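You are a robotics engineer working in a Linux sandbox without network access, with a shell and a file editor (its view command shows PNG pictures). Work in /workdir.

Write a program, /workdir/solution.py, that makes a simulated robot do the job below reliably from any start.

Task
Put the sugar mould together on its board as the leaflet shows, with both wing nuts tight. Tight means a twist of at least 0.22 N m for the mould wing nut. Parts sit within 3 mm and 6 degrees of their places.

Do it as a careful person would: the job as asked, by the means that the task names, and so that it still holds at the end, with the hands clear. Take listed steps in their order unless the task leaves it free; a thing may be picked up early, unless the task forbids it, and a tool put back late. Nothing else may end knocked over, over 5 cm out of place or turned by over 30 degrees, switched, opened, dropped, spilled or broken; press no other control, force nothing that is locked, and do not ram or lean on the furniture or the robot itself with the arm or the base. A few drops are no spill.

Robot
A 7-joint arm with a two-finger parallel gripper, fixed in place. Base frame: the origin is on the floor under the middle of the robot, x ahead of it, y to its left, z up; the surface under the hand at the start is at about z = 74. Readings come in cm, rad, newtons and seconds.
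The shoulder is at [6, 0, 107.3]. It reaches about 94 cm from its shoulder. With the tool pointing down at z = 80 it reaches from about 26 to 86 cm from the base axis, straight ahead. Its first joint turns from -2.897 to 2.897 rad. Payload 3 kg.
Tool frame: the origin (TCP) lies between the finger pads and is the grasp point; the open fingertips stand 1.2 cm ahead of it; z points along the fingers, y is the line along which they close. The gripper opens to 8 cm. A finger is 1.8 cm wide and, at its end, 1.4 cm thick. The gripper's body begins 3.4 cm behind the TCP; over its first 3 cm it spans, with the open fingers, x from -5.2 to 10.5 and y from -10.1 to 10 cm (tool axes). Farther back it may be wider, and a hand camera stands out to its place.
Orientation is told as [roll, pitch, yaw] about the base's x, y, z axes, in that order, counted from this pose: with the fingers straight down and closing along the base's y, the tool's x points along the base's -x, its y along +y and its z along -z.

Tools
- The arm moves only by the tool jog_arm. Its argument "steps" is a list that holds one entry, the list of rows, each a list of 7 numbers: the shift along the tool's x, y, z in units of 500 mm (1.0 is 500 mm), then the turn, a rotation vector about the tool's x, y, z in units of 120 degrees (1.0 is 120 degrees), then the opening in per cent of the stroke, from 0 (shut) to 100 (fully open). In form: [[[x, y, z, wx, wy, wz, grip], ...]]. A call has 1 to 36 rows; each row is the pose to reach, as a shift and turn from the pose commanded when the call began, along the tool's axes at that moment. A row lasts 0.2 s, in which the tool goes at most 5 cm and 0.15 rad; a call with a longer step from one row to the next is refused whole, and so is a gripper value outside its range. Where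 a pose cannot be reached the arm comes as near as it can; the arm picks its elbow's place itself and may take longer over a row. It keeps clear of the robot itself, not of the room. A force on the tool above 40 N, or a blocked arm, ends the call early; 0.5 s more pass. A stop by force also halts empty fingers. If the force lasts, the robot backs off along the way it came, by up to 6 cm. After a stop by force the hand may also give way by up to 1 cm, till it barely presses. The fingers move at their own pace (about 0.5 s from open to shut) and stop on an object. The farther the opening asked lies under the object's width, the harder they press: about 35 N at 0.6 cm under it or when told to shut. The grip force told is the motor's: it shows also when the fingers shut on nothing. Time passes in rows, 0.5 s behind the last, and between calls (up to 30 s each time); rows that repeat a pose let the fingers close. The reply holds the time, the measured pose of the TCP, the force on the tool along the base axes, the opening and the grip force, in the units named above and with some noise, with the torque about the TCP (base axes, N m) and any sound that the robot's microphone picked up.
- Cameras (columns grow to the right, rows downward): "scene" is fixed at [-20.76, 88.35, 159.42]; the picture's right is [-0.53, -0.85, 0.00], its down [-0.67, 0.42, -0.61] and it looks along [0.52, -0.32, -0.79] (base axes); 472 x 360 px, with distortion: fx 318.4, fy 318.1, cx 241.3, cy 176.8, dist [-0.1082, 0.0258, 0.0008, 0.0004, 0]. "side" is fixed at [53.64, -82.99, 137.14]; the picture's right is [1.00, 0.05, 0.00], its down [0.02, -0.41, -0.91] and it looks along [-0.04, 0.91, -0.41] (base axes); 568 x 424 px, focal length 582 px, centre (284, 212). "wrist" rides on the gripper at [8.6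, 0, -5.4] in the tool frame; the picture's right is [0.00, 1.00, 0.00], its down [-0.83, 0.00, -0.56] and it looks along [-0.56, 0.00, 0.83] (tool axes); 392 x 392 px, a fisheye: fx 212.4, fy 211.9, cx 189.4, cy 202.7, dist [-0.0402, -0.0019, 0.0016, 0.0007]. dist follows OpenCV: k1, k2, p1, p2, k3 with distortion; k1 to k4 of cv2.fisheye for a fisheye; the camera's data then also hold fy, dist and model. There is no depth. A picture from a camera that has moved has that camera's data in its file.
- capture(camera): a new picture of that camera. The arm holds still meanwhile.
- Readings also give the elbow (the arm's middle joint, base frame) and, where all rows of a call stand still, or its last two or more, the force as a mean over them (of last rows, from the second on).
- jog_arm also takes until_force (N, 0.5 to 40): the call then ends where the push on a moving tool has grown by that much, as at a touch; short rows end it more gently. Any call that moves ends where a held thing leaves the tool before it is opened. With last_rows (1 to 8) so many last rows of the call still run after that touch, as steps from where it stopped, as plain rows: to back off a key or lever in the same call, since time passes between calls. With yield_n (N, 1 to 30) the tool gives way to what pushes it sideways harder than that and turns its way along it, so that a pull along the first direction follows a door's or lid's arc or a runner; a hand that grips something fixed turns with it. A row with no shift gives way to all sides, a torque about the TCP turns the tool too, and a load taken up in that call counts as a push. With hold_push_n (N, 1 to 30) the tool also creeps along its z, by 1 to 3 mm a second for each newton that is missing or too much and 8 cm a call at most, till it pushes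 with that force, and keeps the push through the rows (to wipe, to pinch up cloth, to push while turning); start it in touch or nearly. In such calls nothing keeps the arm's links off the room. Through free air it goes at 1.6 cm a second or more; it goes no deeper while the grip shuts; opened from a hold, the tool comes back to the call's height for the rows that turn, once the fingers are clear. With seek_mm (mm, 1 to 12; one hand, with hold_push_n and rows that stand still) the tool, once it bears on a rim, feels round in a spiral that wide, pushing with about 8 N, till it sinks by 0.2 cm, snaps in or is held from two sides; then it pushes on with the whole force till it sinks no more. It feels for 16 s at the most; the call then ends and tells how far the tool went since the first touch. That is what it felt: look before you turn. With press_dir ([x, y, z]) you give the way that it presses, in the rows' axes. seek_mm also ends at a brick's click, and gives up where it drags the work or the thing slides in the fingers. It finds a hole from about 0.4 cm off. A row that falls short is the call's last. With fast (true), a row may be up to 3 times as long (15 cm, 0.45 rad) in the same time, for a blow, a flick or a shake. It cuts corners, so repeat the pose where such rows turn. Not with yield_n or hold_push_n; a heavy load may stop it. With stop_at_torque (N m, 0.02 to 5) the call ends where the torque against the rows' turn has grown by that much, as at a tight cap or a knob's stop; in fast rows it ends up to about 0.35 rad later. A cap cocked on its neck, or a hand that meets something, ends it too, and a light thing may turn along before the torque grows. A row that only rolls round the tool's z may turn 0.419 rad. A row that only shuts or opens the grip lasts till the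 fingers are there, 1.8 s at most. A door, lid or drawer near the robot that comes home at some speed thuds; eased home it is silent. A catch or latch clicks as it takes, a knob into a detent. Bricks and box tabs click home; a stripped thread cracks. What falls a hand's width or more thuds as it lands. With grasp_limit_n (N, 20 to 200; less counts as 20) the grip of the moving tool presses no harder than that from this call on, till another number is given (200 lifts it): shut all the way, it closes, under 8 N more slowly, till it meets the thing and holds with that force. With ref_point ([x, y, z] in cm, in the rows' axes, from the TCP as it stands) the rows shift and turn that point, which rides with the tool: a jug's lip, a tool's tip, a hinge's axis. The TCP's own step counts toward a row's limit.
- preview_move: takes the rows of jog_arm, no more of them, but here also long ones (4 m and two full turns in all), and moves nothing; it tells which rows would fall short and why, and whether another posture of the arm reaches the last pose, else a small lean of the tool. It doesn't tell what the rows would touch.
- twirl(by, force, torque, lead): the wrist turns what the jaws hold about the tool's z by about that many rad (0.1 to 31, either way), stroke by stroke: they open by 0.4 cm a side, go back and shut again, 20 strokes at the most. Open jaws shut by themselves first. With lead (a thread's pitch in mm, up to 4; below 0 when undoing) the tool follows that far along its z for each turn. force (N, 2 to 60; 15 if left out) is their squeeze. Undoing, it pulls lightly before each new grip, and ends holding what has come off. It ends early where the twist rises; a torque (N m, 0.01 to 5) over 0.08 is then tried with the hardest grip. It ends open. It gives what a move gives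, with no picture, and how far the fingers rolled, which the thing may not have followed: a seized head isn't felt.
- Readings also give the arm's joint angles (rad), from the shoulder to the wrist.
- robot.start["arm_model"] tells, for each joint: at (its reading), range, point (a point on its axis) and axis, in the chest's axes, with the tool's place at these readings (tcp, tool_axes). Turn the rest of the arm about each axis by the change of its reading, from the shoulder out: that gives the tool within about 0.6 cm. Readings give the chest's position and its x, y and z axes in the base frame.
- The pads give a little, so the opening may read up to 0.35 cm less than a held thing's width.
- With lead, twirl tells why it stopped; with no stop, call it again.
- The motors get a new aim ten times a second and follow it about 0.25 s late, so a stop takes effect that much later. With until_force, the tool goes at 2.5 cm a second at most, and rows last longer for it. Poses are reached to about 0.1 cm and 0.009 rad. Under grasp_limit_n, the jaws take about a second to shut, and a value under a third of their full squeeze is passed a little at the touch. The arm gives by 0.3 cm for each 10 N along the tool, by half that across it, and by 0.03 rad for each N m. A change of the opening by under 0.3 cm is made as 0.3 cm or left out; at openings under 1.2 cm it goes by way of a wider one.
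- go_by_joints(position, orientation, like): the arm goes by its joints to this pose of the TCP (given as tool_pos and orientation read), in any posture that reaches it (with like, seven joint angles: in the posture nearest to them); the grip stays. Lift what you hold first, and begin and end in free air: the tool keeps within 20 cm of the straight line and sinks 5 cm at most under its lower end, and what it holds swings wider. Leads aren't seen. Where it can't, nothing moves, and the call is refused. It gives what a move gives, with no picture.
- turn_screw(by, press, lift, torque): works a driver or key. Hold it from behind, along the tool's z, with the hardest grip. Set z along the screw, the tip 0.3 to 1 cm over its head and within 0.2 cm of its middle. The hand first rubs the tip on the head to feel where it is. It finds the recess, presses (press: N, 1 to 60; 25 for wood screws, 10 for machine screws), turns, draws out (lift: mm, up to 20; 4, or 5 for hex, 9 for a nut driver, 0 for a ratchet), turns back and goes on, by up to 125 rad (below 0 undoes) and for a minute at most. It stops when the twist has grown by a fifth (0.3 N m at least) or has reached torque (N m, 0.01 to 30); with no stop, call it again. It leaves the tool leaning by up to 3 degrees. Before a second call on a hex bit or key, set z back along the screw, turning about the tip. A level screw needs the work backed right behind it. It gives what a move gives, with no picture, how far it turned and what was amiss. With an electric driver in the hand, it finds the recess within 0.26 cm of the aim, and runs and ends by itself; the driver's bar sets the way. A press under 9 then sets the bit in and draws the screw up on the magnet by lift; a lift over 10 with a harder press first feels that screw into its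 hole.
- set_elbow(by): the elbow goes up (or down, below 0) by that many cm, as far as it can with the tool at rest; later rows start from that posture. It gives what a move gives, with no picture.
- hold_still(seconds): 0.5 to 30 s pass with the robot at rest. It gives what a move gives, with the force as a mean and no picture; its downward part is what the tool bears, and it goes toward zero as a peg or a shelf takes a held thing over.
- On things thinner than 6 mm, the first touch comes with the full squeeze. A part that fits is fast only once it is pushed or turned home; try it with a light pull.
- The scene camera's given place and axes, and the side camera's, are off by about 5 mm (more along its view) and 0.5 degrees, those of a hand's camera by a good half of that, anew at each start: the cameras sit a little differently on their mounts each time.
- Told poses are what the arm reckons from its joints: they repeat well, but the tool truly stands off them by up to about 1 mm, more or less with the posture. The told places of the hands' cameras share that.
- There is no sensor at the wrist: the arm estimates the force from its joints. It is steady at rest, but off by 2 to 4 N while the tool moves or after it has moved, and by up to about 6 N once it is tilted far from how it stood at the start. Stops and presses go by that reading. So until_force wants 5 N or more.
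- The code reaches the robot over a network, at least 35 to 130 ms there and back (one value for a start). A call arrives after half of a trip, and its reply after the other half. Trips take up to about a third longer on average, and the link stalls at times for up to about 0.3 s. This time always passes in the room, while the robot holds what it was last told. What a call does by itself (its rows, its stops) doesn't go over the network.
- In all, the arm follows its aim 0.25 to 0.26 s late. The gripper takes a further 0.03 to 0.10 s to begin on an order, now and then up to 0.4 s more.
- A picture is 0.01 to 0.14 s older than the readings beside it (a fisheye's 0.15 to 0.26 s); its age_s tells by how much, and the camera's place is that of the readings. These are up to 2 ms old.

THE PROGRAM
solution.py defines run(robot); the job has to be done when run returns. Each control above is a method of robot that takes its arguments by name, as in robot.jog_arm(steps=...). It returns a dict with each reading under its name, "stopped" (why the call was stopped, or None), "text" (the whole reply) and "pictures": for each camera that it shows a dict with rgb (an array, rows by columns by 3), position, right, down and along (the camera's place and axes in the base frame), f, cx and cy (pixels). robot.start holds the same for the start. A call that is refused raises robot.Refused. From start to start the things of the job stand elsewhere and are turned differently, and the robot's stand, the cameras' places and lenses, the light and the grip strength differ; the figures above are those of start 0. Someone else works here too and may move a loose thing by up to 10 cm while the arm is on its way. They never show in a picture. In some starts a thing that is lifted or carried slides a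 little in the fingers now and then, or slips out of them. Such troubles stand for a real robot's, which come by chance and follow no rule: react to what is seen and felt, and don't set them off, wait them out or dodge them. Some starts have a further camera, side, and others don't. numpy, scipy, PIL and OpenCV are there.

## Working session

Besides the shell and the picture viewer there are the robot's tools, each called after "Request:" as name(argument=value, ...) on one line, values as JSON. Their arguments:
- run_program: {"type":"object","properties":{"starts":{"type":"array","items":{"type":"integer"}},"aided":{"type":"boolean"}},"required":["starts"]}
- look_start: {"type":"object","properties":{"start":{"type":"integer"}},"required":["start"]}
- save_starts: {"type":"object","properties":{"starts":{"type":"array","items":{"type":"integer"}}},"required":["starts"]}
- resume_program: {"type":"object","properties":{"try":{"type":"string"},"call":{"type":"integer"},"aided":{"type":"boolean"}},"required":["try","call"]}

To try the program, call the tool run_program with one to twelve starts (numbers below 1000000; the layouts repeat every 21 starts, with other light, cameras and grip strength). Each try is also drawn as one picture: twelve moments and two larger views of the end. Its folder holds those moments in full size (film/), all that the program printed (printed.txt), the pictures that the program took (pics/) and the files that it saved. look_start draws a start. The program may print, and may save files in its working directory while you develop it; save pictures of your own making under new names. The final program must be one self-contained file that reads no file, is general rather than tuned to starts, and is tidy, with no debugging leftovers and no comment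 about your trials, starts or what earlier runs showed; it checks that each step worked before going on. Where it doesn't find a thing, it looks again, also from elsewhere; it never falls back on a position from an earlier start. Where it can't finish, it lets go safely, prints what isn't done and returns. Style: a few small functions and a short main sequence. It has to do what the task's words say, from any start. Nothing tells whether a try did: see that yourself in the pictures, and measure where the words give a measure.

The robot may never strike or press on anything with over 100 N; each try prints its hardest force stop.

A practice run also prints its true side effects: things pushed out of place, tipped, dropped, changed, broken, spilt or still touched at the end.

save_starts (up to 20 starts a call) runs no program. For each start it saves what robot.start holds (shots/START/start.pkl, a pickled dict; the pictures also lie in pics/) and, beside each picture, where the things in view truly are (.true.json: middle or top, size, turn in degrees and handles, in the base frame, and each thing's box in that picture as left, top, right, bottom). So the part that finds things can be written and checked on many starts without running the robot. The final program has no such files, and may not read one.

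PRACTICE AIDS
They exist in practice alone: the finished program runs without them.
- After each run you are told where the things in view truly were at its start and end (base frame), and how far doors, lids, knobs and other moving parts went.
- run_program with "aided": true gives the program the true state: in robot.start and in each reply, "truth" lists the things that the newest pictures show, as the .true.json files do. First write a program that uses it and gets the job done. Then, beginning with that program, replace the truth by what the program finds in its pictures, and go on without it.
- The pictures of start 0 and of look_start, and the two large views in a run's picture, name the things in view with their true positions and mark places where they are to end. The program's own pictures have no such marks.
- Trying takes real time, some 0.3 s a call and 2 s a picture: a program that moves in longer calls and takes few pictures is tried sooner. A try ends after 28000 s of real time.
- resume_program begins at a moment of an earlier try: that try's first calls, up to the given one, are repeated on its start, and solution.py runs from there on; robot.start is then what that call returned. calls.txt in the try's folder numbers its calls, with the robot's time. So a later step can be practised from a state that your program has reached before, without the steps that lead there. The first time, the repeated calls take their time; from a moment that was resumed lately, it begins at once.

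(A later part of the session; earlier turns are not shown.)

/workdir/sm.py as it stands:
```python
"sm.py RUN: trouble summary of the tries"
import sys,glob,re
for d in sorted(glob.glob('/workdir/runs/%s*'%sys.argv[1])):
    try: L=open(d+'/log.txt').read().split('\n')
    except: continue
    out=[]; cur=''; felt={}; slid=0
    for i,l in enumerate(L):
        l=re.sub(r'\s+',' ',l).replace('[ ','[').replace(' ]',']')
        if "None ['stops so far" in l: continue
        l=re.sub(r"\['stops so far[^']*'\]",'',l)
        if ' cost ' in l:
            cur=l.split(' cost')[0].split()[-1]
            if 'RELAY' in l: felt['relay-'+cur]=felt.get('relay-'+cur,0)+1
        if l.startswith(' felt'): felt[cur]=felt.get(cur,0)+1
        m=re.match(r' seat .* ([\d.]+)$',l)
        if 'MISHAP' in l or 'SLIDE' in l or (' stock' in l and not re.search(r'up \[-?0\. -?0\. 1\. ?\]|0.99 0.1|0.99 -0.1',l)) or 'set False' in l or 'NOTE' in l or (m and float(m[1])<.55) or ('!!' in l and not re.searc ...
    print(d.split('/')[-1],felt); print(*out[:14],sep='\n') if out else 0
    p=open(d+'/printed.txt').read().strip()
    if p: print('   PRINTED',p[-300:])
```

Request:
run_program(starts=[126,127,128,129,130,131,132,133,134,135])

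```text
start 126: the program ran to its end; ended at 2090 s after 1270 calls; force stops 0; side effects: none; picture: runs/062_start126/film.png
truly, at the start (base frame, cm): side rail middle [20.7, 67.2, 75.6], turned 42.0 degrees; end block middle [69.8, 49.8, 75.4], turned 30.0 degrees; long comb middle [5.1, 80.8, 75.4], turned -140.0 degrees; red clamp bar middle [21.5, 60.5, 75.0], turned -45.0 degrees; side rail middle [18.0, 71.8, 75.6], turned 45.0 degrees; end block middle [71.8, 7.6, 75.4], turned -29.0 degrees; long comb middle [15.4, 76.3, 75.8], turned 43.0 degrees; red clamp bar middle [29.0, 40.5, 75.0], turned 44.0 degrees; cross slat middle [53.5, 26.0, 75.8], turned -45.0 degrees; cross slat middle [56.4, 23.1, 75.8], turned -45.0 degrees; cross slat middle [59.2, 20.3, 75.8], turned -45.0 degrees; cross slat middle [62.0, 17.5, 75.8], turned -45.0 degrees; cross slat middle [64.8, 14.6, 75.8], turned -45.0 degrees; yellow locking peg middle [52.4, 31.5, 74.7], turned -159.0 degrees; yellow locking peg middle [62.5, 43.0, 74.7], turned 118.0 degrees; yellow locking peg middle [81.5, 34.1, 74.7], turned 105.0 degrees
truly, at the end (base frame, cm): side rail middle [47.6, 57.6, 77.6], turned 135.0 degrees; end block middle [32.5, 61.4, 77.8], turned -45.0 degrees; long comb middle [40.3, 50.2, 77.8], turned 135.0 degrees; red clamp bar middle [32.5, 61.5, 79.4], turned -45.0 degrees; side rail middle [36.4, 46.3, 77.6], turned -45.0 degrees; end block middle [51.5, 42.5, 77.8], turned 135.0 degrees; long comb middle [43.8, 53.6, 77.8], turned -45.0 degrees; red clamp bar middle [51.4, 42.4, 79.4], turned -45.0 degrees; cross slat middle [45.0, 49.0, 77.8], turned -45.0 degrees; cross slat middle [47.9, 46.0, 77.8], turned -45.0 degrees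; cross slat middle [42.0, 51.9, 77.8], turned -45.0 degrees; cross slat middle [39.0, 54.9, 77.8], turned -45.0 degrees; cross slat middle [36.1, 57.9, 77.8], turned -45.0 degrees; yellow locking peg middle [52.0, 53.1, 77.9], turned 74.0 degrees; yellow locking peg middle [43.2, 62.0, 77.9], turned -165.0 degrees; yellow locking peg middle [31.9, 50.8, 77.9], turned -151.0 degrees

start 127: the program ran to its end; ended at 1326 s after 816 calls; force stops 0; side effects: none; picture: runs/062_start127/film.png
truly, at the start (base frame, cm): side rail middle [10.9, 64.5, 75.6], turned 47.0 degrees; end block middle [74.3, 51.3, 75.4], turned -120.0 degrees; long comb middle [0.1, 76.3, 75.8], turned 30.0 degrees; red clamp bar middle [11.5, 45.3, 75.0], turned 39.0 degrees; side rail middle [8.1, 68.8, 75.6], turned 44.0 degrees; end block middle [55.5, 33.9, 75.4], turned -45.0 degrees; long comb middle [2.1, 72.8, 75.8], turned 30.0 degrees; red clamp bar middle [26.5, 28.6, 75.0], turned -143.0 degrees; cross slat middle [42.9, 22.4, 75.8], turned -45.0 degrees; cross slat middle [66.5, 7.3, 75.4], turned 164.0 degrees; cross slat middle [48.6, 16.8, 75.8], turned -45.0 degrees; cross slat middle [51.4, 13.9, 75.8], turned -45.0 degrees; cross slat middle [43.2, 29.2, 75.4], turned -34.0 degrees; yellow locking peg middle [43.7, 6.7, 74.7], turned 48.0 degrees; yellow locking peg middle [63.6, 48.5, 74.7], turned 133.0 degrees; yellow locking peg middle [77.7, 16.2, 74.7], turned -14.0 degrees
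truly, at the end (base frame, cm): side rail middle [37.1, 53.9, 77.6], turned 135.0 degrees; end block middle [40.9, 38.7, 77.8], turned 135.0 degrees; long comb middle [33.2, 50.0, 77.8], turned -46.0 degrees; red clamp bar middle [22.1, 57.9, 79.4], turned 134.0 degrees; side rail middle [25.9, 42.8, 77.6], turned -45.0 degrees; end block middle [22.0, 57.9, 77.8], turned -45.0 degrees; long comb middle [29.7, 46.7, 77.8], turned -45.0 degrees; red clamp bar middle [41.0, 38.9, 79.4], turned 135.0 degrees; cross slat middle [34.4, 45.3, 77.8], turned -46.0 degrees; cross slat middle [25.6, 54.3, 77.8], turned -46.0 degrees; cross slat middle [31.5, 48.3, 77.8], turned -46.0 degrees; cross slat middle [28.5, 51.3, 77.8], turned 134.0 degrees; cross slat middle [37.4, 42.3, 77.8], turned -46.0 degrees; yellow locking peg middle [32.7, 58.5, 77.9], turned -75.0 degrees; yellow locking peg middle [21.4, 47.3, 77.9], turned 90.0 degrees; yellow locking peg middle [41.5, 49.5, 77.9], turned 74.0 degrees

start 128: the program ran to its end; ended at 2042 s after 1246 calls; force stops 0; side effects: none; picture: runs/062_start128/film.png
truly, at the start (base frame, cm): side rail middle [56.9, 33.8, 75.6], turned -3.0 degrees; end block middle [53.8, -8.6, 75.4], turned -91.0 degrees; long comb middle [48.6, 52.1, 75.8], turned 3.0 degrees; red clamp bar middle [35.7, 25.3, 75.0], turned -12.0 degrees; side rail middle [47.2, 41.6, 75.6], turned -6.0 degrees; end block middle [63.5, -16.8, 75.4], turned -89.0 degrees; long comb middle [46.6, 64.1, 75.4], turned -2.0 degrees; red clamp bar middle [37.6, -0.4, 75.0], turned -1.0 degrees; cross slat middle [41.3, -14.8, 75.8], turned -85.0 degrees; cross slat middle [30.7, -8.2, 75.4], turned -176.0 degrees; cross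 slat middle [42.0, -22.8, 75.8], turned -85.0 degrees; cross slat middle [42.3, -26.8, 75.8], turned -85.0 degrees; cross slat middle [82.5, -31.7, 75.4], turned -159.0 degrees; yellow locking peg middle [68.2, -0.7, 74.7], turned -174.0 degrees; yellow locking peg middle [42.0, -42.8, 74.7], turned 80.0 degrees; yellow locking peg middle [33.2, -34.8, 74.7], turned 14.0 degrees
truly, at the end (base frame, cm): side rail middle [59.4, 11.9, 77.6], turned 90.0 degrees; end block middle [51.5, -1.5, 77.8], turned 90.0 degrees; long comb middle [53.8, 11.8, 77.8], turned -90.0 degrees; red clamp bar middle [51.4, 25.2, 79.4], turned -90.0 degrees; side rail middle [43.6, 11.9, 77.6], turned -90.0 degrees; end block middle [51.4, 25.4, 77.8], turned -90.0 degrees; long comb middle [49.1, 11.9, 77.8], turned -90.0 degrees; red clamp bar middle [51.5, -1.3, 79.4], turned 89.0 degrees; cross slat middle [51.4, 11.9, 77.8], turned -90.0 degrees; cross slat middle [51.5, 3.5, 77.8], turned -90.0 degrees; cross slat middle [51.4, 16.1, 77.8], turned -90.0 degrees; cross slat middle [51.4, 20.2, 77.8], turned -90.0 degrees; cross slat middle [51.4, 7.7, 77.8], turned 90.0 degrees; yellow locking peg middle [43.6, 5.6, 77.9], turned -73.0 degrees; yellow locking peg middle [59.4, 5.6, 77.9], turned -120.0 degrees; yellow locking peg middle [59.4, 18.2, 77.9], turned -135.0 degrees
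Not done, because the wing nut is no longer where it was. Still to be fitted: 1 x wing nut.

start 129: the program ran to its end; ended at 1614 s after 982 calls; force stops 0; side effects: none; picture: runs/062_start129/film.png
truly, at the start (base frame, cm): side rail middle [22.3, 63.7, 75.6], turned -137.0 degrees; end block middle [62.4, 35.6, 75.4], turned -39.0 degrees; long comb middle [5.0, 76.6, 75.8], turned 63.0 degrees; red clamp bar middle [15.1, 41.8, 75.0], turned 46.0 degrees; side rail middle [16.0, 69.7, 75.6], turned 47.0 degrees; end block middle [77.5, 34.5, 75.4], turned -137.0 degrees; long comb middle [8.6, 74.8, 75.8], turned 63.0 degrees; red clamp bar middle [29.0, 24.4, 75.0], turned 46.0 degrees; cross slat middle [65.5, -3.4, 75.4], turned -129.0 degrees; cross slat middle [49.3, 16.1, 75.8], turned -45.0 degrees; cross slat middle [61.6, 27.4, 75.4], turned -43.0 degrees; cross slat middle [54.9, 10.4, 75.8], turned -45.0 degrees; cross slat middle [68.5, 8.2, 75.4], turned -137.0 degrees; yellow locking peg middle [72.5, 14.0, 74.7], turned 134.0 degrees; yellow locking peg middle [70.3, 28.4, 74.7], turned -155.0 degrees; yellow locking peg middle [50.0, 26.3, 74.7], turned -88.0 degrees
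truly, at the end (base frame, cm): side rail middle [29.6, 39.3, 77.6], turned -45.0 degrees; end block middle [25.8, 54.5, 77.8], turned -45.0 degrees; long comb middle [37.0, 46.5, 77.8], turned -45.0 degrees; red clamp bar middle [25.8, 54.4, 79.4], turned 135.0 degrees; side rail middle [40.8, 50.5, 77.6], turned 135.0 degrees; end block middle [44.7, 35.4, 77.8], turned 135.0 degrees; long comb middle [33.6, 43.1, 77.8], turned -45.0 degrees; red clamp bar middle [44.6, 35.4, 79.4], turned 135.0 degrees; cross slat middle [35.3, 44.9, 77.8], turned -45.0 degrees; cross slat middle [41.2, 39.0, 77.8], turned -45.0 degrees; cross slat middle [29.3, 50.8, 77.8], turned 135.0 degrees; cross slat middle [38.2, 41.9, 77.8], turned -45.0 degrees; cross slat middle [32.3, 47.9, 77.8], turned 135.0 degrees; yellow locking peg middle [36.3, 55.0, 77.9], turned -74.0 degrees; yellow locking peg middle [45.2, 46.0, 77.9], turned -90.0 degrees; yellow locking peg middle [25.1, 43.8, 77.9], turned 92.0 degrees

start 130: the program ran to its end; ended at 1751 s after 1071 calls; force stops 0; side effects: none; picture: runs/062_start130/film.png
truly, at the start (base frame, cm): side rail middle [15.4, 66.8, 75.6], turned 45.0 degrees; end block middle [52.4, 38.3, 75.4], turned -42.0 degrees; long comb middle [3.5, 77.8, 75.8], turned 52.0 degrees; red clamp bar middle [11.6, 43.3, 75.0], turned 41.0 degrees; side rail middle [12.3, 70.4, 75.6], turned 42.0 degrees; end block middle [80.0, 23.1, 75.4], turned -32.0 degrees; long comb middle [-5.6, 81.5, 75.4], turned -153.0 degrees; red clamp bar middle [28.7, 27.3, 75.0], turned 47.0 degrees; cross slat middle [42.8, 20.8, 75.8], turned -50.0 degrees; cross slat middle [59.5, 31.1, 75.4], turned -40.0 degrees; cross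 slat middle [47.9, 14.6, 75.8], turned -50.0 degrees; cross slat middle [50.4, 11.6, 75.8], turned -50.0 degrees; cross slat middle [62.1, 2.9, 75.4], turned 87.0 degrees; yellow locking peg middle [51.1, 30.0, 74.7], turned -63.0 degrees; yellow locking peg middle [48.4, 57.3, 74.7], turned 137.0 degrees; yellow locking peg middle [40.9, 26.9, 74.7], turned -128.0 degrees
truly, at the end (base frame, cm): side rail middle [25.9, 42.9, 77.6], turned -45.0 degrees; end block middle [41.0, 39.0, 77.8], turned 135.0 degrees; long comb middle [29.8, 46.8, 77.8], turned -45.0 degrees; red clamp bar middle [21.9, 57.9, 79.4], turned -45.0 degrees; side rail middle [37.0, 54.1, 77.6], turned 135.0 degrees; end block middle [22.0, 57.9, 77.8], turned -45.0 degrees; long comb middle [33.2, 50.1, 77.8], turned -45.0 degrees; red clamp bar middle [41.0, 39.1, 79.4], turned 135.0 degrees; cross slat middle [34.5, 45.5, 77.8], turned -45.0 degrees; cross slat middle [25.5, 54.3, 77.8], turned 135.0 degrees; cross slat middle [31.5, 48.4, 77.8], turned 135.0 degrees; cross slat middle [37.4, 42.5, 77.8], turned -45.0 degrees; cross slat middle [28.5, 51.4, 77.8], turned -45.0 degrees; yellow locking peg middle [32.6, 58.5, 77.9], turned 123.0 degrees; yellow locking peg middle [21.4, 47.3, 77.9], turned -107.0 degrees; yellow locking peg middle [41.5, 49.7, 77.9], turned 59.0 degrees

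start 131: the program ran to its end; ended at 1799 s after 1051 calls; force stops 0; side effects: none; picture: runs/062_start131/film.png
truly, at the start (base frame, cm): side rail middle [11.8, 57.2, 75.6], turned 44.0 degrees; end block middle [72.0, 26.9, 75.4], turned 133.0 degrees; long comb middle [2.3, 77.2, 75.4], turned 51.0 degrees; red clamp bar middle [12.2, 38.6, 75.0], turned 36.0 degrees; side rail middle [6.5, 59.4, 75.6], turned 46.0 degrees; end block middle [63.1, 32.4, 75.4], turned -137.0 degrees; long comb middle [9.4, 69.7, 75.8], turned 43.0 degrees; red clamp bar middle [25.8, 20.2, 75.0], turned 49.0 degrees; cross slat middle [73.8, 12.4, 75.4], turned -16.0 degrees; cross slat middle [66.1, 0.2, 75.4], turned -130.0 degrees; cross slat middle [47.4, 9.6, 75.8], turned -53.0 degrees; cross slat middle [49.9, 6.5, 75.8], turned -53.0 degrees; cross slat middle [52.3, 3.3, 75.8], turned -53.0 degrees; yellow locking peg middle [57.3, 41.2, 74.7], turned 156.0 degrees; yellow locking peg middle [70.2, 34.1, 74.7], turned 85.0 degrees; yellow locking peg middle [81.5, 27.6, 74.7], turned -37.0 degrees
truly, at the end (base frame, cm): side rail middle [25.9, 35.8, 77.6], turned -45.0 degrees; end block middle [22.0, 50.8, 77.8], turned -45.0 degrees; long comb middle [29.8, 39.7, 77.8], turned -45.0 degrees; red clamp bar middle [22.1, 50.9, 79.4], turned 135.0 degrees; side rail middle [37.1, 47.0, 77.6], turned -45.0 degrees; end block middle [41.0, 31.9, 77.8], turned 135.0 degrees; long comb middle [33.2, 43.0, 77.8], turned -45.0 degrees; red clamp bar middle [41.1, 32.0, 79.4], turned 135.0 degrees; cross slat middle [37.4, 35.5, 77.8], turned 135.0 degrees; cross slat middle [25.5, 47.3, 77.8], turned -45.0 degrees; cross slat middle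 [28.5, 44.3, 77.8], turned 135.0 degrees; cross slat middle [31.5, 41.4, 77.8], turned 135.0 degrees; cross slat middle [34.5, 38.4, 77.8], turned 135.0 degrees; yellow locking peg middle [21.5, 40.2, 77.9], turned -79.0 degrees; yellow locking peg middle [41.5, 42.6, 77.9], turned -90.0 degrees; yellow locking peg middle [32.7, 51.5, 77.9], turned -90.0 degrees

start 132: the program ran to its end; ended at 1585 s after 989 calls; force stops 0; side effects: none; picture: runs/062_start132/film.png
truly, at the start (base frame, cm): side rail middle [6.6, 60.8, 75.6], turned 45.0 degrees; end block middle [48.4, 34.7, 75.4], turned -29.0 degrees; long comb middle [5.3, 81.8, 75.8], turned 33.0 degrees; red clamp bar middle [7.0, 41.3, 75.0], turned 44.0 degrees; side rail middle [4.7, 64.6, 75.6], turned 45.0 degrees; end block middle [68.4, 43.4, 75.4], turned 47.0 degrees; long comb middle [-10.4, 80.7, 75.4], turned 29.0 degrees; red clamp bar middle [26.4, 24.7, 75.0], turned -147.0 degrees; cross slat middle [39.4, 18.9, 75.8], turned -45.0 degrees; cross slat middle [42.2, 16.1, 75.8], turned -45.0 degrees; cross slat middle [65.7, 32.3, 75.4], turned -125.0 degrees; cross slat middle [43.1, 1.1, 75.4], turned 42.0 degrees; cross slat middle [50.7, 7.6, 75.8], turned -45.0 degrees; yellow locking peg middle [61.1, 29.7, 74.7], turned 65.0 degrees; yellow locking peg middle [73.0, 21.2, 74.7], turned 44.0 degrees; yellow locking peg middle [69.3, 15.1, 74.7], turned -26.0 degrees
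truly, at the end (base frame, cm): side rail middle [22.4, 39.4, 77.6], turned -45.0 degrees; end block middle [37.5, 35.5, 77.8], turned 135.0 degrees; long comb middle [26.3, 43.2, 77.8], turned 135.0 degrees; red clamp bar middle [18.4, 54.5, 79.4], turned 135.0 degrees; side rail middle [33.5, 50.5, 77.6], turned 135.0 degrees; end block middle [18.4, 54.4, 77.8], turned -45.0 degrees; long comb middle [29.6, 46.7, 77.8], turned 136.0 degrees; red clamp bar middle [37.5, 35.6, 79.4], turned -45.0 degrees; cross slat middle [33.9, 39.1, 77.8], turned 135.0 degrees; cross slat middle [27.9, 45.0, 77.8], turned 135.0 degrees; cross slat middle [21.9, 50.9, 77.8], turned 135.0 degrees; cross slat middle [30.9, 42.1, 77.8], turned 135.0 degrees; cross slat middle [24.9, 47.9, 77.8], turned 135.0 degrees; yellow locking peg middle [17.9, 43.8, 77.9], turned -60.0 degrees; yellow locking peg middle [38.0, 46.1, 77.9], turned -90.0 degrees; yellow locking peg middle [29.1, 54.9, 77.9], turned -120.0 degrees

start 133: the program ran to its end; ended at 1406 s after 874 calls; force stops 0; side effects: none; picture: runs/062_start133/film.png
truly, at the start (base frame, cm): side rail middle [52.4, 48.0, 75.6], turned -6.0 degrees; end block middle [70.5, -0.4, 75.4], turned -7.0 degrees; long comb middle [57.4, 66.1, 75.4], turned -177.0 degrees; red clamp bar middle [35.0, 32.9, 75.0], turned -14.0 degrees; side rail middle [55.1, 71.1, 75.6], turned -3.0 degrees; end block middle [69.6, -24.5, 75.4], turned 116.0 degrees; long comb middle [51.4, 55.3, 75.4], turned -178.0 degrees; red clamp bar middle [34.2, 11.3, 75.0], turned -4.0 degrees; cross slat middle [41.0, -3.3, 75.8], turned -92.0 degrees; cross slat middle [40.8, -7.3, 75.8], turned -92.0 degrees;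 cross slat middle [47.4, 1.8, 75.4], turned 84.0 degrees; cross slat middle [47.1, -30.3, 75.4], turned -176.0 degrees; cross slat middle [40.4, -19.3, 75.8], turned -92.0 degrees; yellow locking peg middle [56.8, -25.8, 74.7], turned 59.0 degrees; yellow locking peg middle [63.0, -10.8, 74.7], turned 92.0 degrees; yellow locking peg middle [74.0, -15.6, 74.7], turned 47.0 degrees
truly, at the end (base frame, cm): side rail middle [59.5, 22.0, 77.6], turned 90.0 degrees; end block middle [51.7, 35.4, 77.8], turned -90.0 degrees; long comb middle [54.0, 21.9, 77.8], turned 90.0 degrees; red clamp bar middle [51.6, 35.5, 79.4], turned -90.0 degrees; side rail middle [43.6, 22.1, 77.6], turned -90.0 degrees; end block middle [51.5, 8.6, 77.8], turned 90.0 degrees; long comb middle [49.2, 22.1, 77.8], turned 89.0 degrees; red clamp bar middle [51.5, 8.7, 79.4], turned -91.0 degrees; cross slat middle [51.5, 17.8, 77.8], turned 89.0 degrees; cross slat middle [51.6, 22.0, 77.8], turned 89.0 degrees; cross slat middle [51.5, 13.6, 77.8], turned 89.0 degrees; cross slat middle [51.6, 30.4, 77.8], turned -91.0 degrees; cross slat middle [51.6, 26.2, 77.8], turned -91.0 degrees; yellow locking peg middle [59.4, 15.7, 77.9], turned -151.0 degrees; yellow locking peg middle [59.5, 28.3, 77.9], turned -120.0 degrees; yellow locking peg middle [43.7, 28.3, 77.9], turned -57.0 degrees

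start 134: the program ran to its end; ended at 1411 s after 839 calls; force stops 0; side effects: none; picture: runs/062_start134/film.png
truly, at the start (base frame, cm): side rail middle [7.9, 61.6, 75.6], turned 44.0 degrees; end block middle [49.7, 30.9, 75.4], turned 87.0 degrees; long comb middle [-2.8, 70.2, 75.8], turned 48.0 degrees; red clamp bar middle [7.0, 40.8, 75.0], turned 48.0 degrees; side rail middle [4.4, 64.6, 75.6], turned 45.0 degrees; end block middle [68.7, 30.0, 75.4], turned 154.0 degrees; long comb middle [0.0, 81.9, 75.4], turned 52.0 degrees; red clamp bar middle [24.9, 24.4, 75.0], turned 39.0 degrees; cross slat middle [39.4, 18.9, 75.8], turned -45.0 degrees; cross slat middle [42.2, 16.1, 75.8], turned -45.0 degrees; cross slat middle [39.3, 4.1, 75.4], turned 45.0 degrees; cross slat middle [62.2, 0.2, 75.4], turned -22.0 degrees; cross slat middle [50.7, 7.6, 75.8], turned -45.0 degrees; yellow locking peg middle [58.8, 8.2, 74.7], turned -140.0 degrees; yellow locking peg middle [50.8, 48.6, 74.7], turned 109.0 degrees; yellow locking peg middle [70.5, 17.5, 74.7], turned 90.0 degrees
truly, at the end (base frame, cm): side rail middle [33.6, 50.6, 77.6], turned 135.0 degrees; end block middle [37.5, 35.4, 77.8], turned 135.0 degrees; long comb middle [26.3, 43.1, 77.8], turned 135.0 degrees; red clamp bar middle [18.5, 54.3, 79.4], turned -45.0 degrees; side rail middle [22.4, 39.3, 77.6], turned -45.0 degrees; end block middle [18.5, 54.4, 77.8], turned -45.0 degrees; long comb middle [29.7, 46.5, 77.8], turned -45.0 degrees; red clamp bar middle [37.5, 35.5, 79.4], turned 135.0 degrees; cross slat middle [31.0, 41.9, 77.8], turned -45.0 degrees; cross slat middle [28.0, 44.8, 77.8], turned -45.0 degrees; cross slat middle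 [34.0, 39.0, 77.8], turned 135.0 degrees; cross slat middle [22.0, 50.8, 77.8], turned -45.0 degrees; cross slat middle [25.0, 47.8, 77.8], turned -45.0 degrees; yellow locking peg middle [18.0, 43.8, 77.9], turned -105.0 degrees; yellow locking peg middle [26.9, 34.9, 77.9], turned -120.0 degrees; yellow locking peg middle [38.0, 46.1, 77.9], turned -105.0 degrees

start 135: the program ran to its end; ended at 1671 s after 1001 calls; force stops 0; side effects: none; picture: runs/062_start135/film.png
truly, at the start (base frame, cm): side rail middle [16.1, 54.7, 75.6], turned 41.0 degrees; end block middle [56.4, 27.3, 75.4], turned -58.0 degrees; long comb middle [4.0, 63.4, 75.8], turned 44.0 degrees; red clamp bar middle [15.7, 32.9, 75.0], turned 40.0 degrees; side rail middle [12.2, 58.7, 75.6], turned 43.0 degrees; end block middle [71.0, 28.6, 75.4], turned 135.0 degrees; long comb middle [5.3, 75.7, 75.4], turned 30.0 degrees; red clamp bar middle [32.6, 19.0, 75.0], turned 45.0 degrees; cross slat middle [47.9, -4.6, 75.4], turned -131.0 degrees; cross slat middle [81.8, 8.9, 75.4], turned -144.0 degrees; cross slat middle [51.9, 8.1, 75.8], turned -46.0 degrees; cross slat middle [54.7, 5.2, 75.8], turned -46.0 degrees; cross slat middle [58.1, -7.6, 75.4], turned -129.0 degrees; yellow locking peg middle [71.9, 1.2, 74.7], turned 22.0 degrees; yellow locking peg middle [70.4, 40.7, 74.7], turned -52.0 degrees; yellow locking peg middle [65.3, -2.6, 74.7], turned -108.0 degrees
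truly, at the end (base frame, cm): side rail middle [29.4, 32.2, 77.6], turned -44.0 degrees; end block middle [44.5, 28.4, 77.8], turned 136.0 degrees; long comb middle [33.2, 36.0, 77.8], turned -44.0 degrees; red clamp bar middle [25.3, 47.2, 79.4], turned -44.0 degrees; side rail middle [40.4, 43.4, 77.6], turned 135.0 degrees; end block middle [25.3, 47.2, 77.8], turned -45.0 degrees; long comb middle [36.5, 39.5, 77.8], turned -44.0 degrees; red clamp bar middle [44.5, 28.5, 79.4], turned 135.0 degrees; cross slat middle [40.9, 31.9, 77.8], turned -44.0 degrees; cross slat middle [31.8, 40.7, 77.8], turned 135.0 degrees; cross slat middle [37.8, 34.9, 77.8], turned -44.0 degrees; cross slat middle [34.9, 37.8, 77.8], turned -44.0 degrees; cross slat middle [28.9, 43.7, 77.8], turned -44.0 degrees; yellow locking peg middle [35.9, 47.8, 77.9], turned -119.0 degrees; yellow locking peg middle [33.8, 27.8, 77.9], turned -60.0 degrees; yellow locking peg middle [24.8, 36.6, 77.9], turned -26.0 degrees
```

```bash
cd /workdir; python sm.py 062 | cut -c1-190 | head -90
```

```text
062_start126 {'relay-peg': 2, 'relay-block': 1, 'slat': 1, 'comb': 2, 'relay-nut': 2}
   115 block: MISHAP the arm was stopped on its way 495.2 [61.46 37.12 90.1] 0.0 call 315
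   116 block:  stock end block [21.14 18.09 1.39] up [-0. 0.01 1.]
   117 block:  stock end block [32.52 -1.1 1.96] up [-0.1 0.99 -0.]
   213 slat: MISHAP the cross slat did not come up 859.9 [59.29 20.33 82.39] 0.0 call 551
   259 slat: MISHAP the cross slat is no longer where it was 1012.2 [56.05 23.61 82.23] 2.24 call 647
   442 nut: MISHAP the wing nut did not come up 1626.0 [23.54 63.15 84.19] 0.0 call 1009
   443 nut:  stock wing nut [-20.4 -2.28 0.82] up [-0.26 0.97 -0.]
   444 nut: wing nut cost 4.0 t 1682.5 SLIDE w 0 0 [-0.75 1.78 0.74] [0.26 -0.97 0.] call 1065
   448 nut:  stock wing nut [-25.31 -2.95 0.84] up [-0.24 0.97 0.02]
062_start127 {'relay-peg': 1, 'slat': 1, 'comb': 2, 'nut': 1}
062_start128 {'relay-peg': 1, 'slat': 1, 'comb': 2, 'nut': 2, 'relay-nut': 1}
   31 rail: MISHAP the side rail is no longer where it was 134.8 [47.17 41.63 82.41] 3.69 call 96
   454 nut: MISHAP the wing nut would not go in 1397.7 [51.73 -1.86 83.95] 3.36 call 844
   468 nut: MISHAP no wing nut was found 1471.0 [45.52 59.55 97.69] 7.96 call 907
   469 nut:  stock wing nut [-9.92 5.02 3.65] up [-0. -0.01 1.]
   470 nut: MISHAP no way was found to take the wing nut 1555.7 [48.49 57.96 97.74] 7.96 call 962
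   471 nut:  stock wing nut [-9.76 3.69 6.21] up [0.05 0.85 -0.53]
   472 nut: MISHAP no way was found to take the wing nut 1643.2 [48.37 51.02 97.72] 7.96 call 1017
   473 nut:  stock wing nut [-9.98 3.4 6.03] up [0.03 1. 0.01]
   474 nut: MISHAP no way was found to take the wing nut 1733.2 [45.61 59.68 97.72] 7.96 call 1072
   475 nut:  stock wing nut [-10.05 3.5 6.03] up [0.01 1. -0.]
   476 nut: MISHAP no way was found to take the wing nut 1817.8 [48.47 57.88 97.64] 7.96 call 1127
   477 nut:  stock wing nut [-10.16 3.93 5.93] up [-0.25 0.8 -0.54]
   478 nut: MISHAP no way was found to take the wing nut 1908.1 [48.5 51.12 97.64] 7.96 call 1182
   479 nut:  stock wing nut [-10.18 3.44 5.73] up [0.01 1. -0.04]
   PRINTED Not done, because the wing nut is no longer where it was. Still to be fitted: 1 x wing nut.
062_start129 {'relay-peg': 1, 'slat': 3, 'comb': 1, 'relay-nut': 2, 'nut': 1}
   137 block: MISHAP the arm was stopped on its way 486.4 [68.64 37.05 86.94] 0.0 call 329
062_start130 {'relay-peg': 2, 'slat': 2, 'nut': 1, 'relay-nut': 1}
   18 rail: MISHAP the side rail is no longer where it was 104.7 [12.2 70.44 82.41] 3.74 call 77
   109 peg: MISHAP the locking peg would not go in 350.5 [32.31 58.34 85.49] 1.68 call 263
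062_start131 {'relay-rail': 1, 'rail': 1, 'relay-peg': 3, 'slat': 2, 'relay-slat': 1}
   7 rail: MISHAP the arm was stopped on its way 121.0 [37.01 46.9 85.52] 0.0 call 85
   33 rail:  stock side rail [-0.02 5.36 3.48] up [-0. -1. -0.01]
   234 slat: MISHAP the arm was stopped on its way 822.2 [57.65 33.74 86.43] 0.0 call 496
   236 slat:  stock cross slat [28.03 15. 0.37] up [-0. 1. 0.]
   295 slat:  NOTE refused it found no way there; nothing moved [32.46 31.97 100.95] [1.34 0.15 0. 2.33 -1. 1.74 -0.57]
062_start132 {'rail': 1, 'slat': 2, 'comb': 1, 'nut': 1}
   38 rail:  seat [-0.02 0.06 -0. -2.24 -0.44 -2.6] 0.00 0.72 0.48
   39 rail: MISHAP the side rail does not sit in its place 162.6 [32.16 51.85 85.51] 2.97 call 118
   57 rail:  stock side rail [-8.98 7.83 3.88] up [0.02 -0.01 1.]
062_start133 {'comb': 2, 'nut': 1, 'relay-nut': 1}
062_start134 {'relay-peg': 1, 'nut': 1, 'relay-nut': 1}
062_start135 {'relay-peg': 3, 'nut': 1, 'relay-nut': 2}
```

```bash
cd /workdir; sed -n '395,470p' runs/062_start128/log.txt | cut -c1-190
```

```text
    #153 inspect NUT 0.43 [ 0.    0.   -0.01] [ 0  0 -9]
    #153 inspect NUT 0.44 [0.   0.   0.11] [  0   0 -10]
    #153 inspect NUT 0.31 [-0.    0.    0.07] [  0   0 -44]
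    nut 0.12 0.43
    #154 locate_mould MOULD 0.66 [ 0.13 -0.01 -0.  ] [-1  2 -1]
    #154 inspect NUT 0.44 [-0.  0. -0.] [ 0  0 37]
    #154 inspect NUT 0.47 [0.   0.   0.05] [ 0  0 37]
    #154 inspect NUT 0.29 [-0.    0.    0.07] [  0   0 -15]
    nut 0.05 0.44
    #155 locate_mould MOULD 0.65 [ 0.13  0.01 -0.01] [-1  2 -1]
    #155 inspect NUT 0.47 [ 0.    0.   -0.02] [ 0  0 60]
    #155 inspect NUT 0.47 [ 0.    0.   -0.02] [ 0  0 60]
    #155 inspect NUT 0.30 [0.   0.   0.05] [  0   0 -12]
    nut -0.02 0.47
    #156 locate_mould MOULD 0.65 [ 0.15 -0.01  0.01] [-1  2 -1]
    #156 inspect NUT 0.49 [-0.   -0.   -0.09] [ 0  0 -9]
    #156 inspect NUT 0.49 [-0.   -0.   -0.09] [ 0  0 -9]
    #156 inspect NUT 0.28 [-0.   -0.   -0.01] [  0   0 -69]
    nut -0.09 0.49
    !! t=1276.2 stopped in row 17: the torque grew by the amount asked; the commanded  [] [0.4, 1.2, -0.5] 2.33
    tight 5.90 [0.14, -0.12, 0.6] 2.44 -0.28
    tight 6.10 [-0.01, -0.17, 0.6] 2.48 -0.22
    tight 20.80 [0.06, -0.04, 0.69] 2.47 -0.17
    #157 locate_mould MOULD 0.64 [ 0.15 -0.04 -0.02] [0 0 1]
    #157 inspect NUT 0.55 [-0.    0.    0.06] [  0   0 107]
    nut 0.06 0.55
wing nut cost 0.6 t 1286.8 RELAY w 4.1 5.5 [0.01 0.89 1.69] [ 0.04 -0.98  0.17] call 794
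    #158 approach NUT 0.73 [-0.01  0.   -0.1 ] [  4 -31 -13]
    reached [ 0.09 -0.03  0.08] [1.1, -1.0, 1.2]
    #159 take NUT 0.76 [-0.04  0.09 -0.  ] [ 29 -13 -28]
    #160 check_hold NUT 0.78 [-0.    0.02  0.01] [-41  23 -11]
    #160 check_hold NUT 0.65 [-0.01  0.01 -0.  ] [-1  0  0]
wing nut cost 0.3 t 1341.9 direct w 4.1 5.6 [-0.05  0.44  1.44] [-0.16 -0.76 -0.62] call 812
    #161 approach NUT 0.78 [ 0.09  0.03 -0.03] [-1  0 -2]
    reached [ 0.05 -0.03 -0.01] [-2.1, -0.5, 1.0]
    #162 take NUT 0.64 [ 0.05 -0.16  0.05] [-20 -19 -17]
    #163 check_hold NUT 0.78 [ 0.06 -0.07 -0.  ] [-11  -2 -27]
    #163 check_hold NUT 0.78 [ 0.05 -0.   -0.  ] [0 0 0]
    #163 locate_mould MOULD 0.56 [0.07 0.   0.02] [0 0 4]
    #164 check_hold NUT 0.76 [ 0.02 -0.05  0.  ] [  4  -9 -22]
    #164 check_hold NUT 0.71 [-0. -0. -0.] [0 0 0]
    #164 locate_mould MOULD 0.51 [ 0.07 -0.    0.01] [-1 -2  4]
    #165 check_hold NUT 0.74 [ 0.01 -0.03  0.  ] [ 1 -5  1]
    #165 check_hold NUT 0.76 [-0.   -0.01 -0.  ] [0 0 0]
    #165 locate_mould MOULD 0.54 [0.07 0.02 0.04] [-1 -1  3]
    !! t=1388.8 stopped in row 10: the force on the tool changed by as much as was ask [] [1.2, -1.6, 2.0] 3.96
    down 0.10 [-0.04  0.05  0.1   1.72 -5.13  0.08]
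    !! t=1395.8 stopped in row 2: it sank and bears again, or is held from two sides;  ['the tool went since the first touch: [-0.6, -0.1, -0.77]'] [-0.5, 0.5, 1.9] 3.36
    #166 check_hold NUT 0.18 [-0.09  0.01  0.07] [-11  -8  -1]
    #166 check_hold NUT 0.33 [0.05 0.05 0.03] [ 5 15 -7]
    #166 check_hold NUT 0.18 [ 0. -0. -0.] [ 4 -1  1]
    #166 check_hold NUT 0.36 [0.08 0.01 0.12] [ -6   4 -13]
    #166 check_hold NUT 0.27 [0.01 0.01 0.01] [ 12 -12   5]
    #166 check_hold NUT 0.20 [ 0.03  0.01 -0.02] [-18   2  -1]
    #166 check_hold NUT 0.34 [-0.1  -0.01 -0.01] [-16 -32   6]
    #166 check_hold NUT 0.19 [-0.01 -0.04 -0.05] [-6  7  0]
    #166 check_hold NUT 0.59 [ 0.05  0.01 -0.03] [-47  32   0]
    #166 check_hold NUT 0.16 [-0. -0. -0.] [0 0 0]
    felt -0.69 [   0.79   -0.04   -0.69 -116.11  148.37  170.82]
MISHAP the wing nut would not go in 1397.7 [51.73 -1.86 83.95] 3.36 call 844
    #168 check_hold NUT 0.31 [ 0.01  0.   -0.  ] [-14  -8  -1]
    #168 check_hold NUT 0.25 [-0.   -0.01 -0.  ] [  0 -13   2]
    #168 check_hold NUT 0.31 [-0.01 -0.02 -0.05] [14 10  1]
    #168 check_hold NUT 0.38 [-0.01  0.    0.  ] [ 2 31  1]
    #168 check_hold NUT 0.37 [ 0.   -0.    0.03] [ 4 13 -1]
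    #168 check_hold NUT 0.29 [ 0.    0.01 -0.01] [-4  5 -2]
    #168 check_hold NUT 0.39 [0.04 0.01 0.01] [-6 21 -4]
    #168 check_hold NUT 0.44 [0.07 0.02 0.07] [-2 23 -8]
    #168 check_hold NUT 0.32 [-0.04  0.03  0.01] [  7 -10   2]
    #168 check_hold NUT 0.20 [ 0.03 -0.02 -0.01] [ 3  7 -1]
    #168 check_hold NUT 0.29 [0.05 0.05 0.08] [-32  25  -3]
    #168 check_hold NUT 0.31 [-0.  0. -0.] [0 0 0]
    !! t=1411.9 stopped in row 4: the force on the tool changed by as much as was aske [] [-1.2, 0.8, 0.7] 3.36
MISHAP no wing nut was found 1471.0 [45.52 59.55 97.69] 7.96 call 907
    stock wing nut [-9.92  5.02  3.65] up [-0.   -0.01  1.  ]
MISHAP no way was found to take the wing nut 1555.7 [48.49 57.96 97.74] 7.96 call 962
```

```bash
cd /workdir; cat mk.sh; wc -l src/p*.py; cat src/p9_main.py
```

```text
#!/bin/sh
cat src/p[0-9]*.py "$@" > solution.py
  103 src/p0_head.py
  221 src/p1_shapes.py
  175 src/p2_fit.py
   73 src/p3_find.py
  111 src/p4_arm.py
  254 src/p5_plan.py
  122 src/p6_bench.py
  111 src/p7_job.py
  210 src/p8_act.py
  167 src/p9_main.py
 1547 total


# ---------------------------------------------------------------- the wing nuts

FORK, FORK_OPEN = 2.2, 5.4      # openings that take the hub between the fingers, and that clear the wings
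TAKE_UP = 0.73                  # how far the fork turns before it meets the wings
TWIST = 0.45                    # N m, twice what counts as tight


def fork_at(board, nut):
    """The tool's pose with a finger on either side of the hub of a nut (board's frame)."""
    return board @ flat(*nut[:2, 3], heading_of(nut), nut[2, 3] + 1.65) @ FINGERS_DOWN


def stroke(arm):
    """Turns the nut on by its wings, as far as the wrist goes. True if it came tight on the way."""
    arm.set_grip(FORK)
    if arm.roll(arm.joints.high[6] - 0.5 - arm.q[6], 0.14, stop_at_torque=TWIST):
        return False
    for _ in range(3):
        arm.follow([arm.tool @ turn("z", 0.07)] * 5)
        trace("tight", arm.reply["finger_force"], arm.reply["moment"], arm.opening, arm.q[6])
        if arm.reply["finger_force"] > 8 and arm.reply["moment"][2] > TWIST:
            return True
    return False


def wind_back(arm, tool):
    """Rolls the wrist back as far as it goes, to stand at this pose or half a turn from it."""
    back = -(gap(tool, arm.tool)[5] % PI)
    arm.roll(back + PI * np.ceil((arm.joints.low[6] + 0.3 - arm.q[6] - back) / PI))
    arm.move(min(tool, tool @ turn("z", PI), key=lambda T: abs(gap(arm.tool, T)[5])), step=0.5)


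def start_thread(arm, board, nut):
    """Lifts a nut that has slid down its stud without taking the thread, and sets it on the stud's tip anew."""
    wind_back(arm, fork_at(board, nut.pose @ turn("z", PI / 2 + FACET)))
    arm.set_grip(0)
    start = raised(arm.tool, NUTS.stops[-1])
    arm.move(raised(start, 0.3), step=0.1, until_force=9)
    arm.move(raised(start, -0.15), step=0.05, until_force=7)
    trace("restart", (arm.tool - start)[:3, 3], arm.opening)
    arm.set_grip(FORK_OPEN)


def screw_down(arm, bench, nut):
    """Runs a nut down its stud and tightens it. The fingers push on its wings like a fork."""
    seat, arm.grip, tight, idle = NUTS.seats[0][2, 3], FORK_OPEN, False, 0
    forks = [fork_at(bench.board, nut.pose @ turn("z", a)) for a in (0, PI)]
    travel(arm, raised(forks[arm.joints.inverse(forks)[1].argmax()], 3), bench.obstacles())
    for _ in range(45):
        view, height = arm.look(), nut.pose[2, 3] - seat
        guesses = [raised(nut.pose, h - height) for h in (height, 0, NUTS.stops[-1])]
        board, nut.pose, share = inspect(view, bench, NUTS, guesses, (0, 0, 0.2, 0, 0, 0.2))
        there, down = hue(Part(NUTS, board @ nut.pose), [view]) > 0.25, nut.pose[2, 3] < seat + 0.2
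        trace("nut", nut.pose[2, 3] - seat, share)
        if tight or not there:
            break
        idle += down
        if idle > 7:
            start_thread(arm, board, nut)
            nut.pose, idle = raised(nut.pose, NUTS.stops[-1]), 0
            continue
        wind_back(arm, fork_at(board, nut.pose))
        tight = stroke(arm)
        yaw = heading_of(inv(board) @ arm.tool) + TAKE_UP
        nut.pose = flat(*nut.pose[:2, 3], yaw, max(seat, nut.pose[2, 3] - 0.06))
        arm.set_grip(FORK_OPEN)
    let_go(arm, FORK_OPEN)
    if not (there and tight and down):
        raise Mishap("the wing nut does not come down tight")


# ---------------------------------------------------------------- the job

def best_turn(arm, bench, goal):
    """The goal of a round part, turned about the upright to suit how the part has come to lie in the fingers."""
    kind = arm.held.kind
    goals = np.array([goal @ turn("z", 2 * PI * i / kind.turns) for i in range(kind.turns)])
    costs = effort(arm.joints, goals @ inv(arm.held.pose), [release(kind, arm.opening)] * kind.turns, bench.obstacles())
    if np.isinf(costs.min()):
        raise Mishap("the %s lies too far askew in the fingers" % kind.name)
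    return goals[costs.argmin()]


def fetch(arm, bench, kind, seat):
    """Gets a part into the fingers such that it can go to the seat. Gives the seat, turned to suit, and the grip."""
    for _ in range(10):
        part, grip, goal, direct = plan(arm.joints, bench, kind, seat)
        trace("plan", arm, bench, kind, grip, direct)
        if not approach(arm, bench, part, grip):
            continue
        if not grip.width:
            slide(arm, part, grip, goal)
            survey(arm, bench, part)
            continue
        take(arm, bench, part, grip)
        if direct:
            goal = best_turn(arm, bench, goal) if kind.round else goal
            return raised(inv(bench.board) @ goal, -kind.stops[-1]), grip
        set_down(arm, bench, goal, release(part.kind, grip.width))
    raise Mishap("the %s could not be taken the right way" % kind.name)


def install(arm, bench, kind, seat):
    """Puts one part in its seat and checks that it sits there."""
    part = fell_in = bench.claim(kind, seat)
    if not part:
        seat, grip = fetch(arm, bench, kind, seat)
        set_in(arm, bench, seat)
        let_go(arm, release(kind, grip.width))
        part = Part(kind, raised(seat, kind.stops[-1] * (kind is NUTS)))
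    if kind is NUTS:
        screw_down(arm, bench, part)
    elif not sits(arm, bench, part, kind is PEGS or fell_in):
        raise Mishap("the %s does not sit in its place" % kind.name)
    bench.seated.append(part)


def free_hand(arm, bench):
    """Puts what the fingers still hold back, or else on a free spot, and draws them off."""
    opening, held = min(8.0, round(arm.opening + 1.0, 1)), arm.held
    try:
        if held and arm.opening > 0.3:
            spare = [T for spot in bench.free_spots(2) for T in bench.places_at(spot, held, [arm.origin])]
            places = np.array([arm.origin] + spare)
            costs = effort(arm.joints, places @ inv(held.pose), [opening] * len(places), bench.obstacles())
            return set_down(arm, bench, places[np.argmin(costs - 2 * (np.arange(len(places)) == 0))], opening)
    except Mishap:
        lower(arm, raised(arm.tool, TABLE + 1.5 - arm.tool[2, 3]), force=7)
    let_go(arm, opening)


def fill(arm, bench, kind, seat):
    """Installs a part. After a mishap it frees the hand, looks the table over and tries again."""
    lost = None
    for tries_left in range(7, -1, -1):
        try:
            if lost:
                survey(arm, bench, lost)
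            return install(arm, bench, kind, seat)
        except (Mishap, arm.robot.Refused) as mishap:
            trace("mishap", arm, mishap)
            lost = Part(arm.held.kind, arm.tool @ arm.held.pose) if arm.held else Part(kind, shift(*arm.tool[:3, 3]))
            free_hand(arm, bench)
            if not tries_left:
                raise


def assemble(arm, bench):
    """Fills the seats in the leaflet's order."""
    for kind in KINDS:
        for seat in bench.vacant(kind):
            fill(arm, bench, kind, seat)


def run(robot):
    arm, bench = Arm(robot), Bench()
    try:
        bench.board = find_board(arm)
        survey(arm, bench)
        assemble(arm, bench)
        print("The mould is put together and both wing nuts are tight.")
    except (Mishap, robot.Refused) as mishap:
        left = ["%d x %s" % (len(bench.vacant(kind)), kind.name) for kind in KINDS if bench.vacant(kind)]
        print("Not done, because %s. Still to be fitted: %s." % (mishap, ", ".join(left)))
    arm.move(lifted(arm.tool, TABLE + 30))
```

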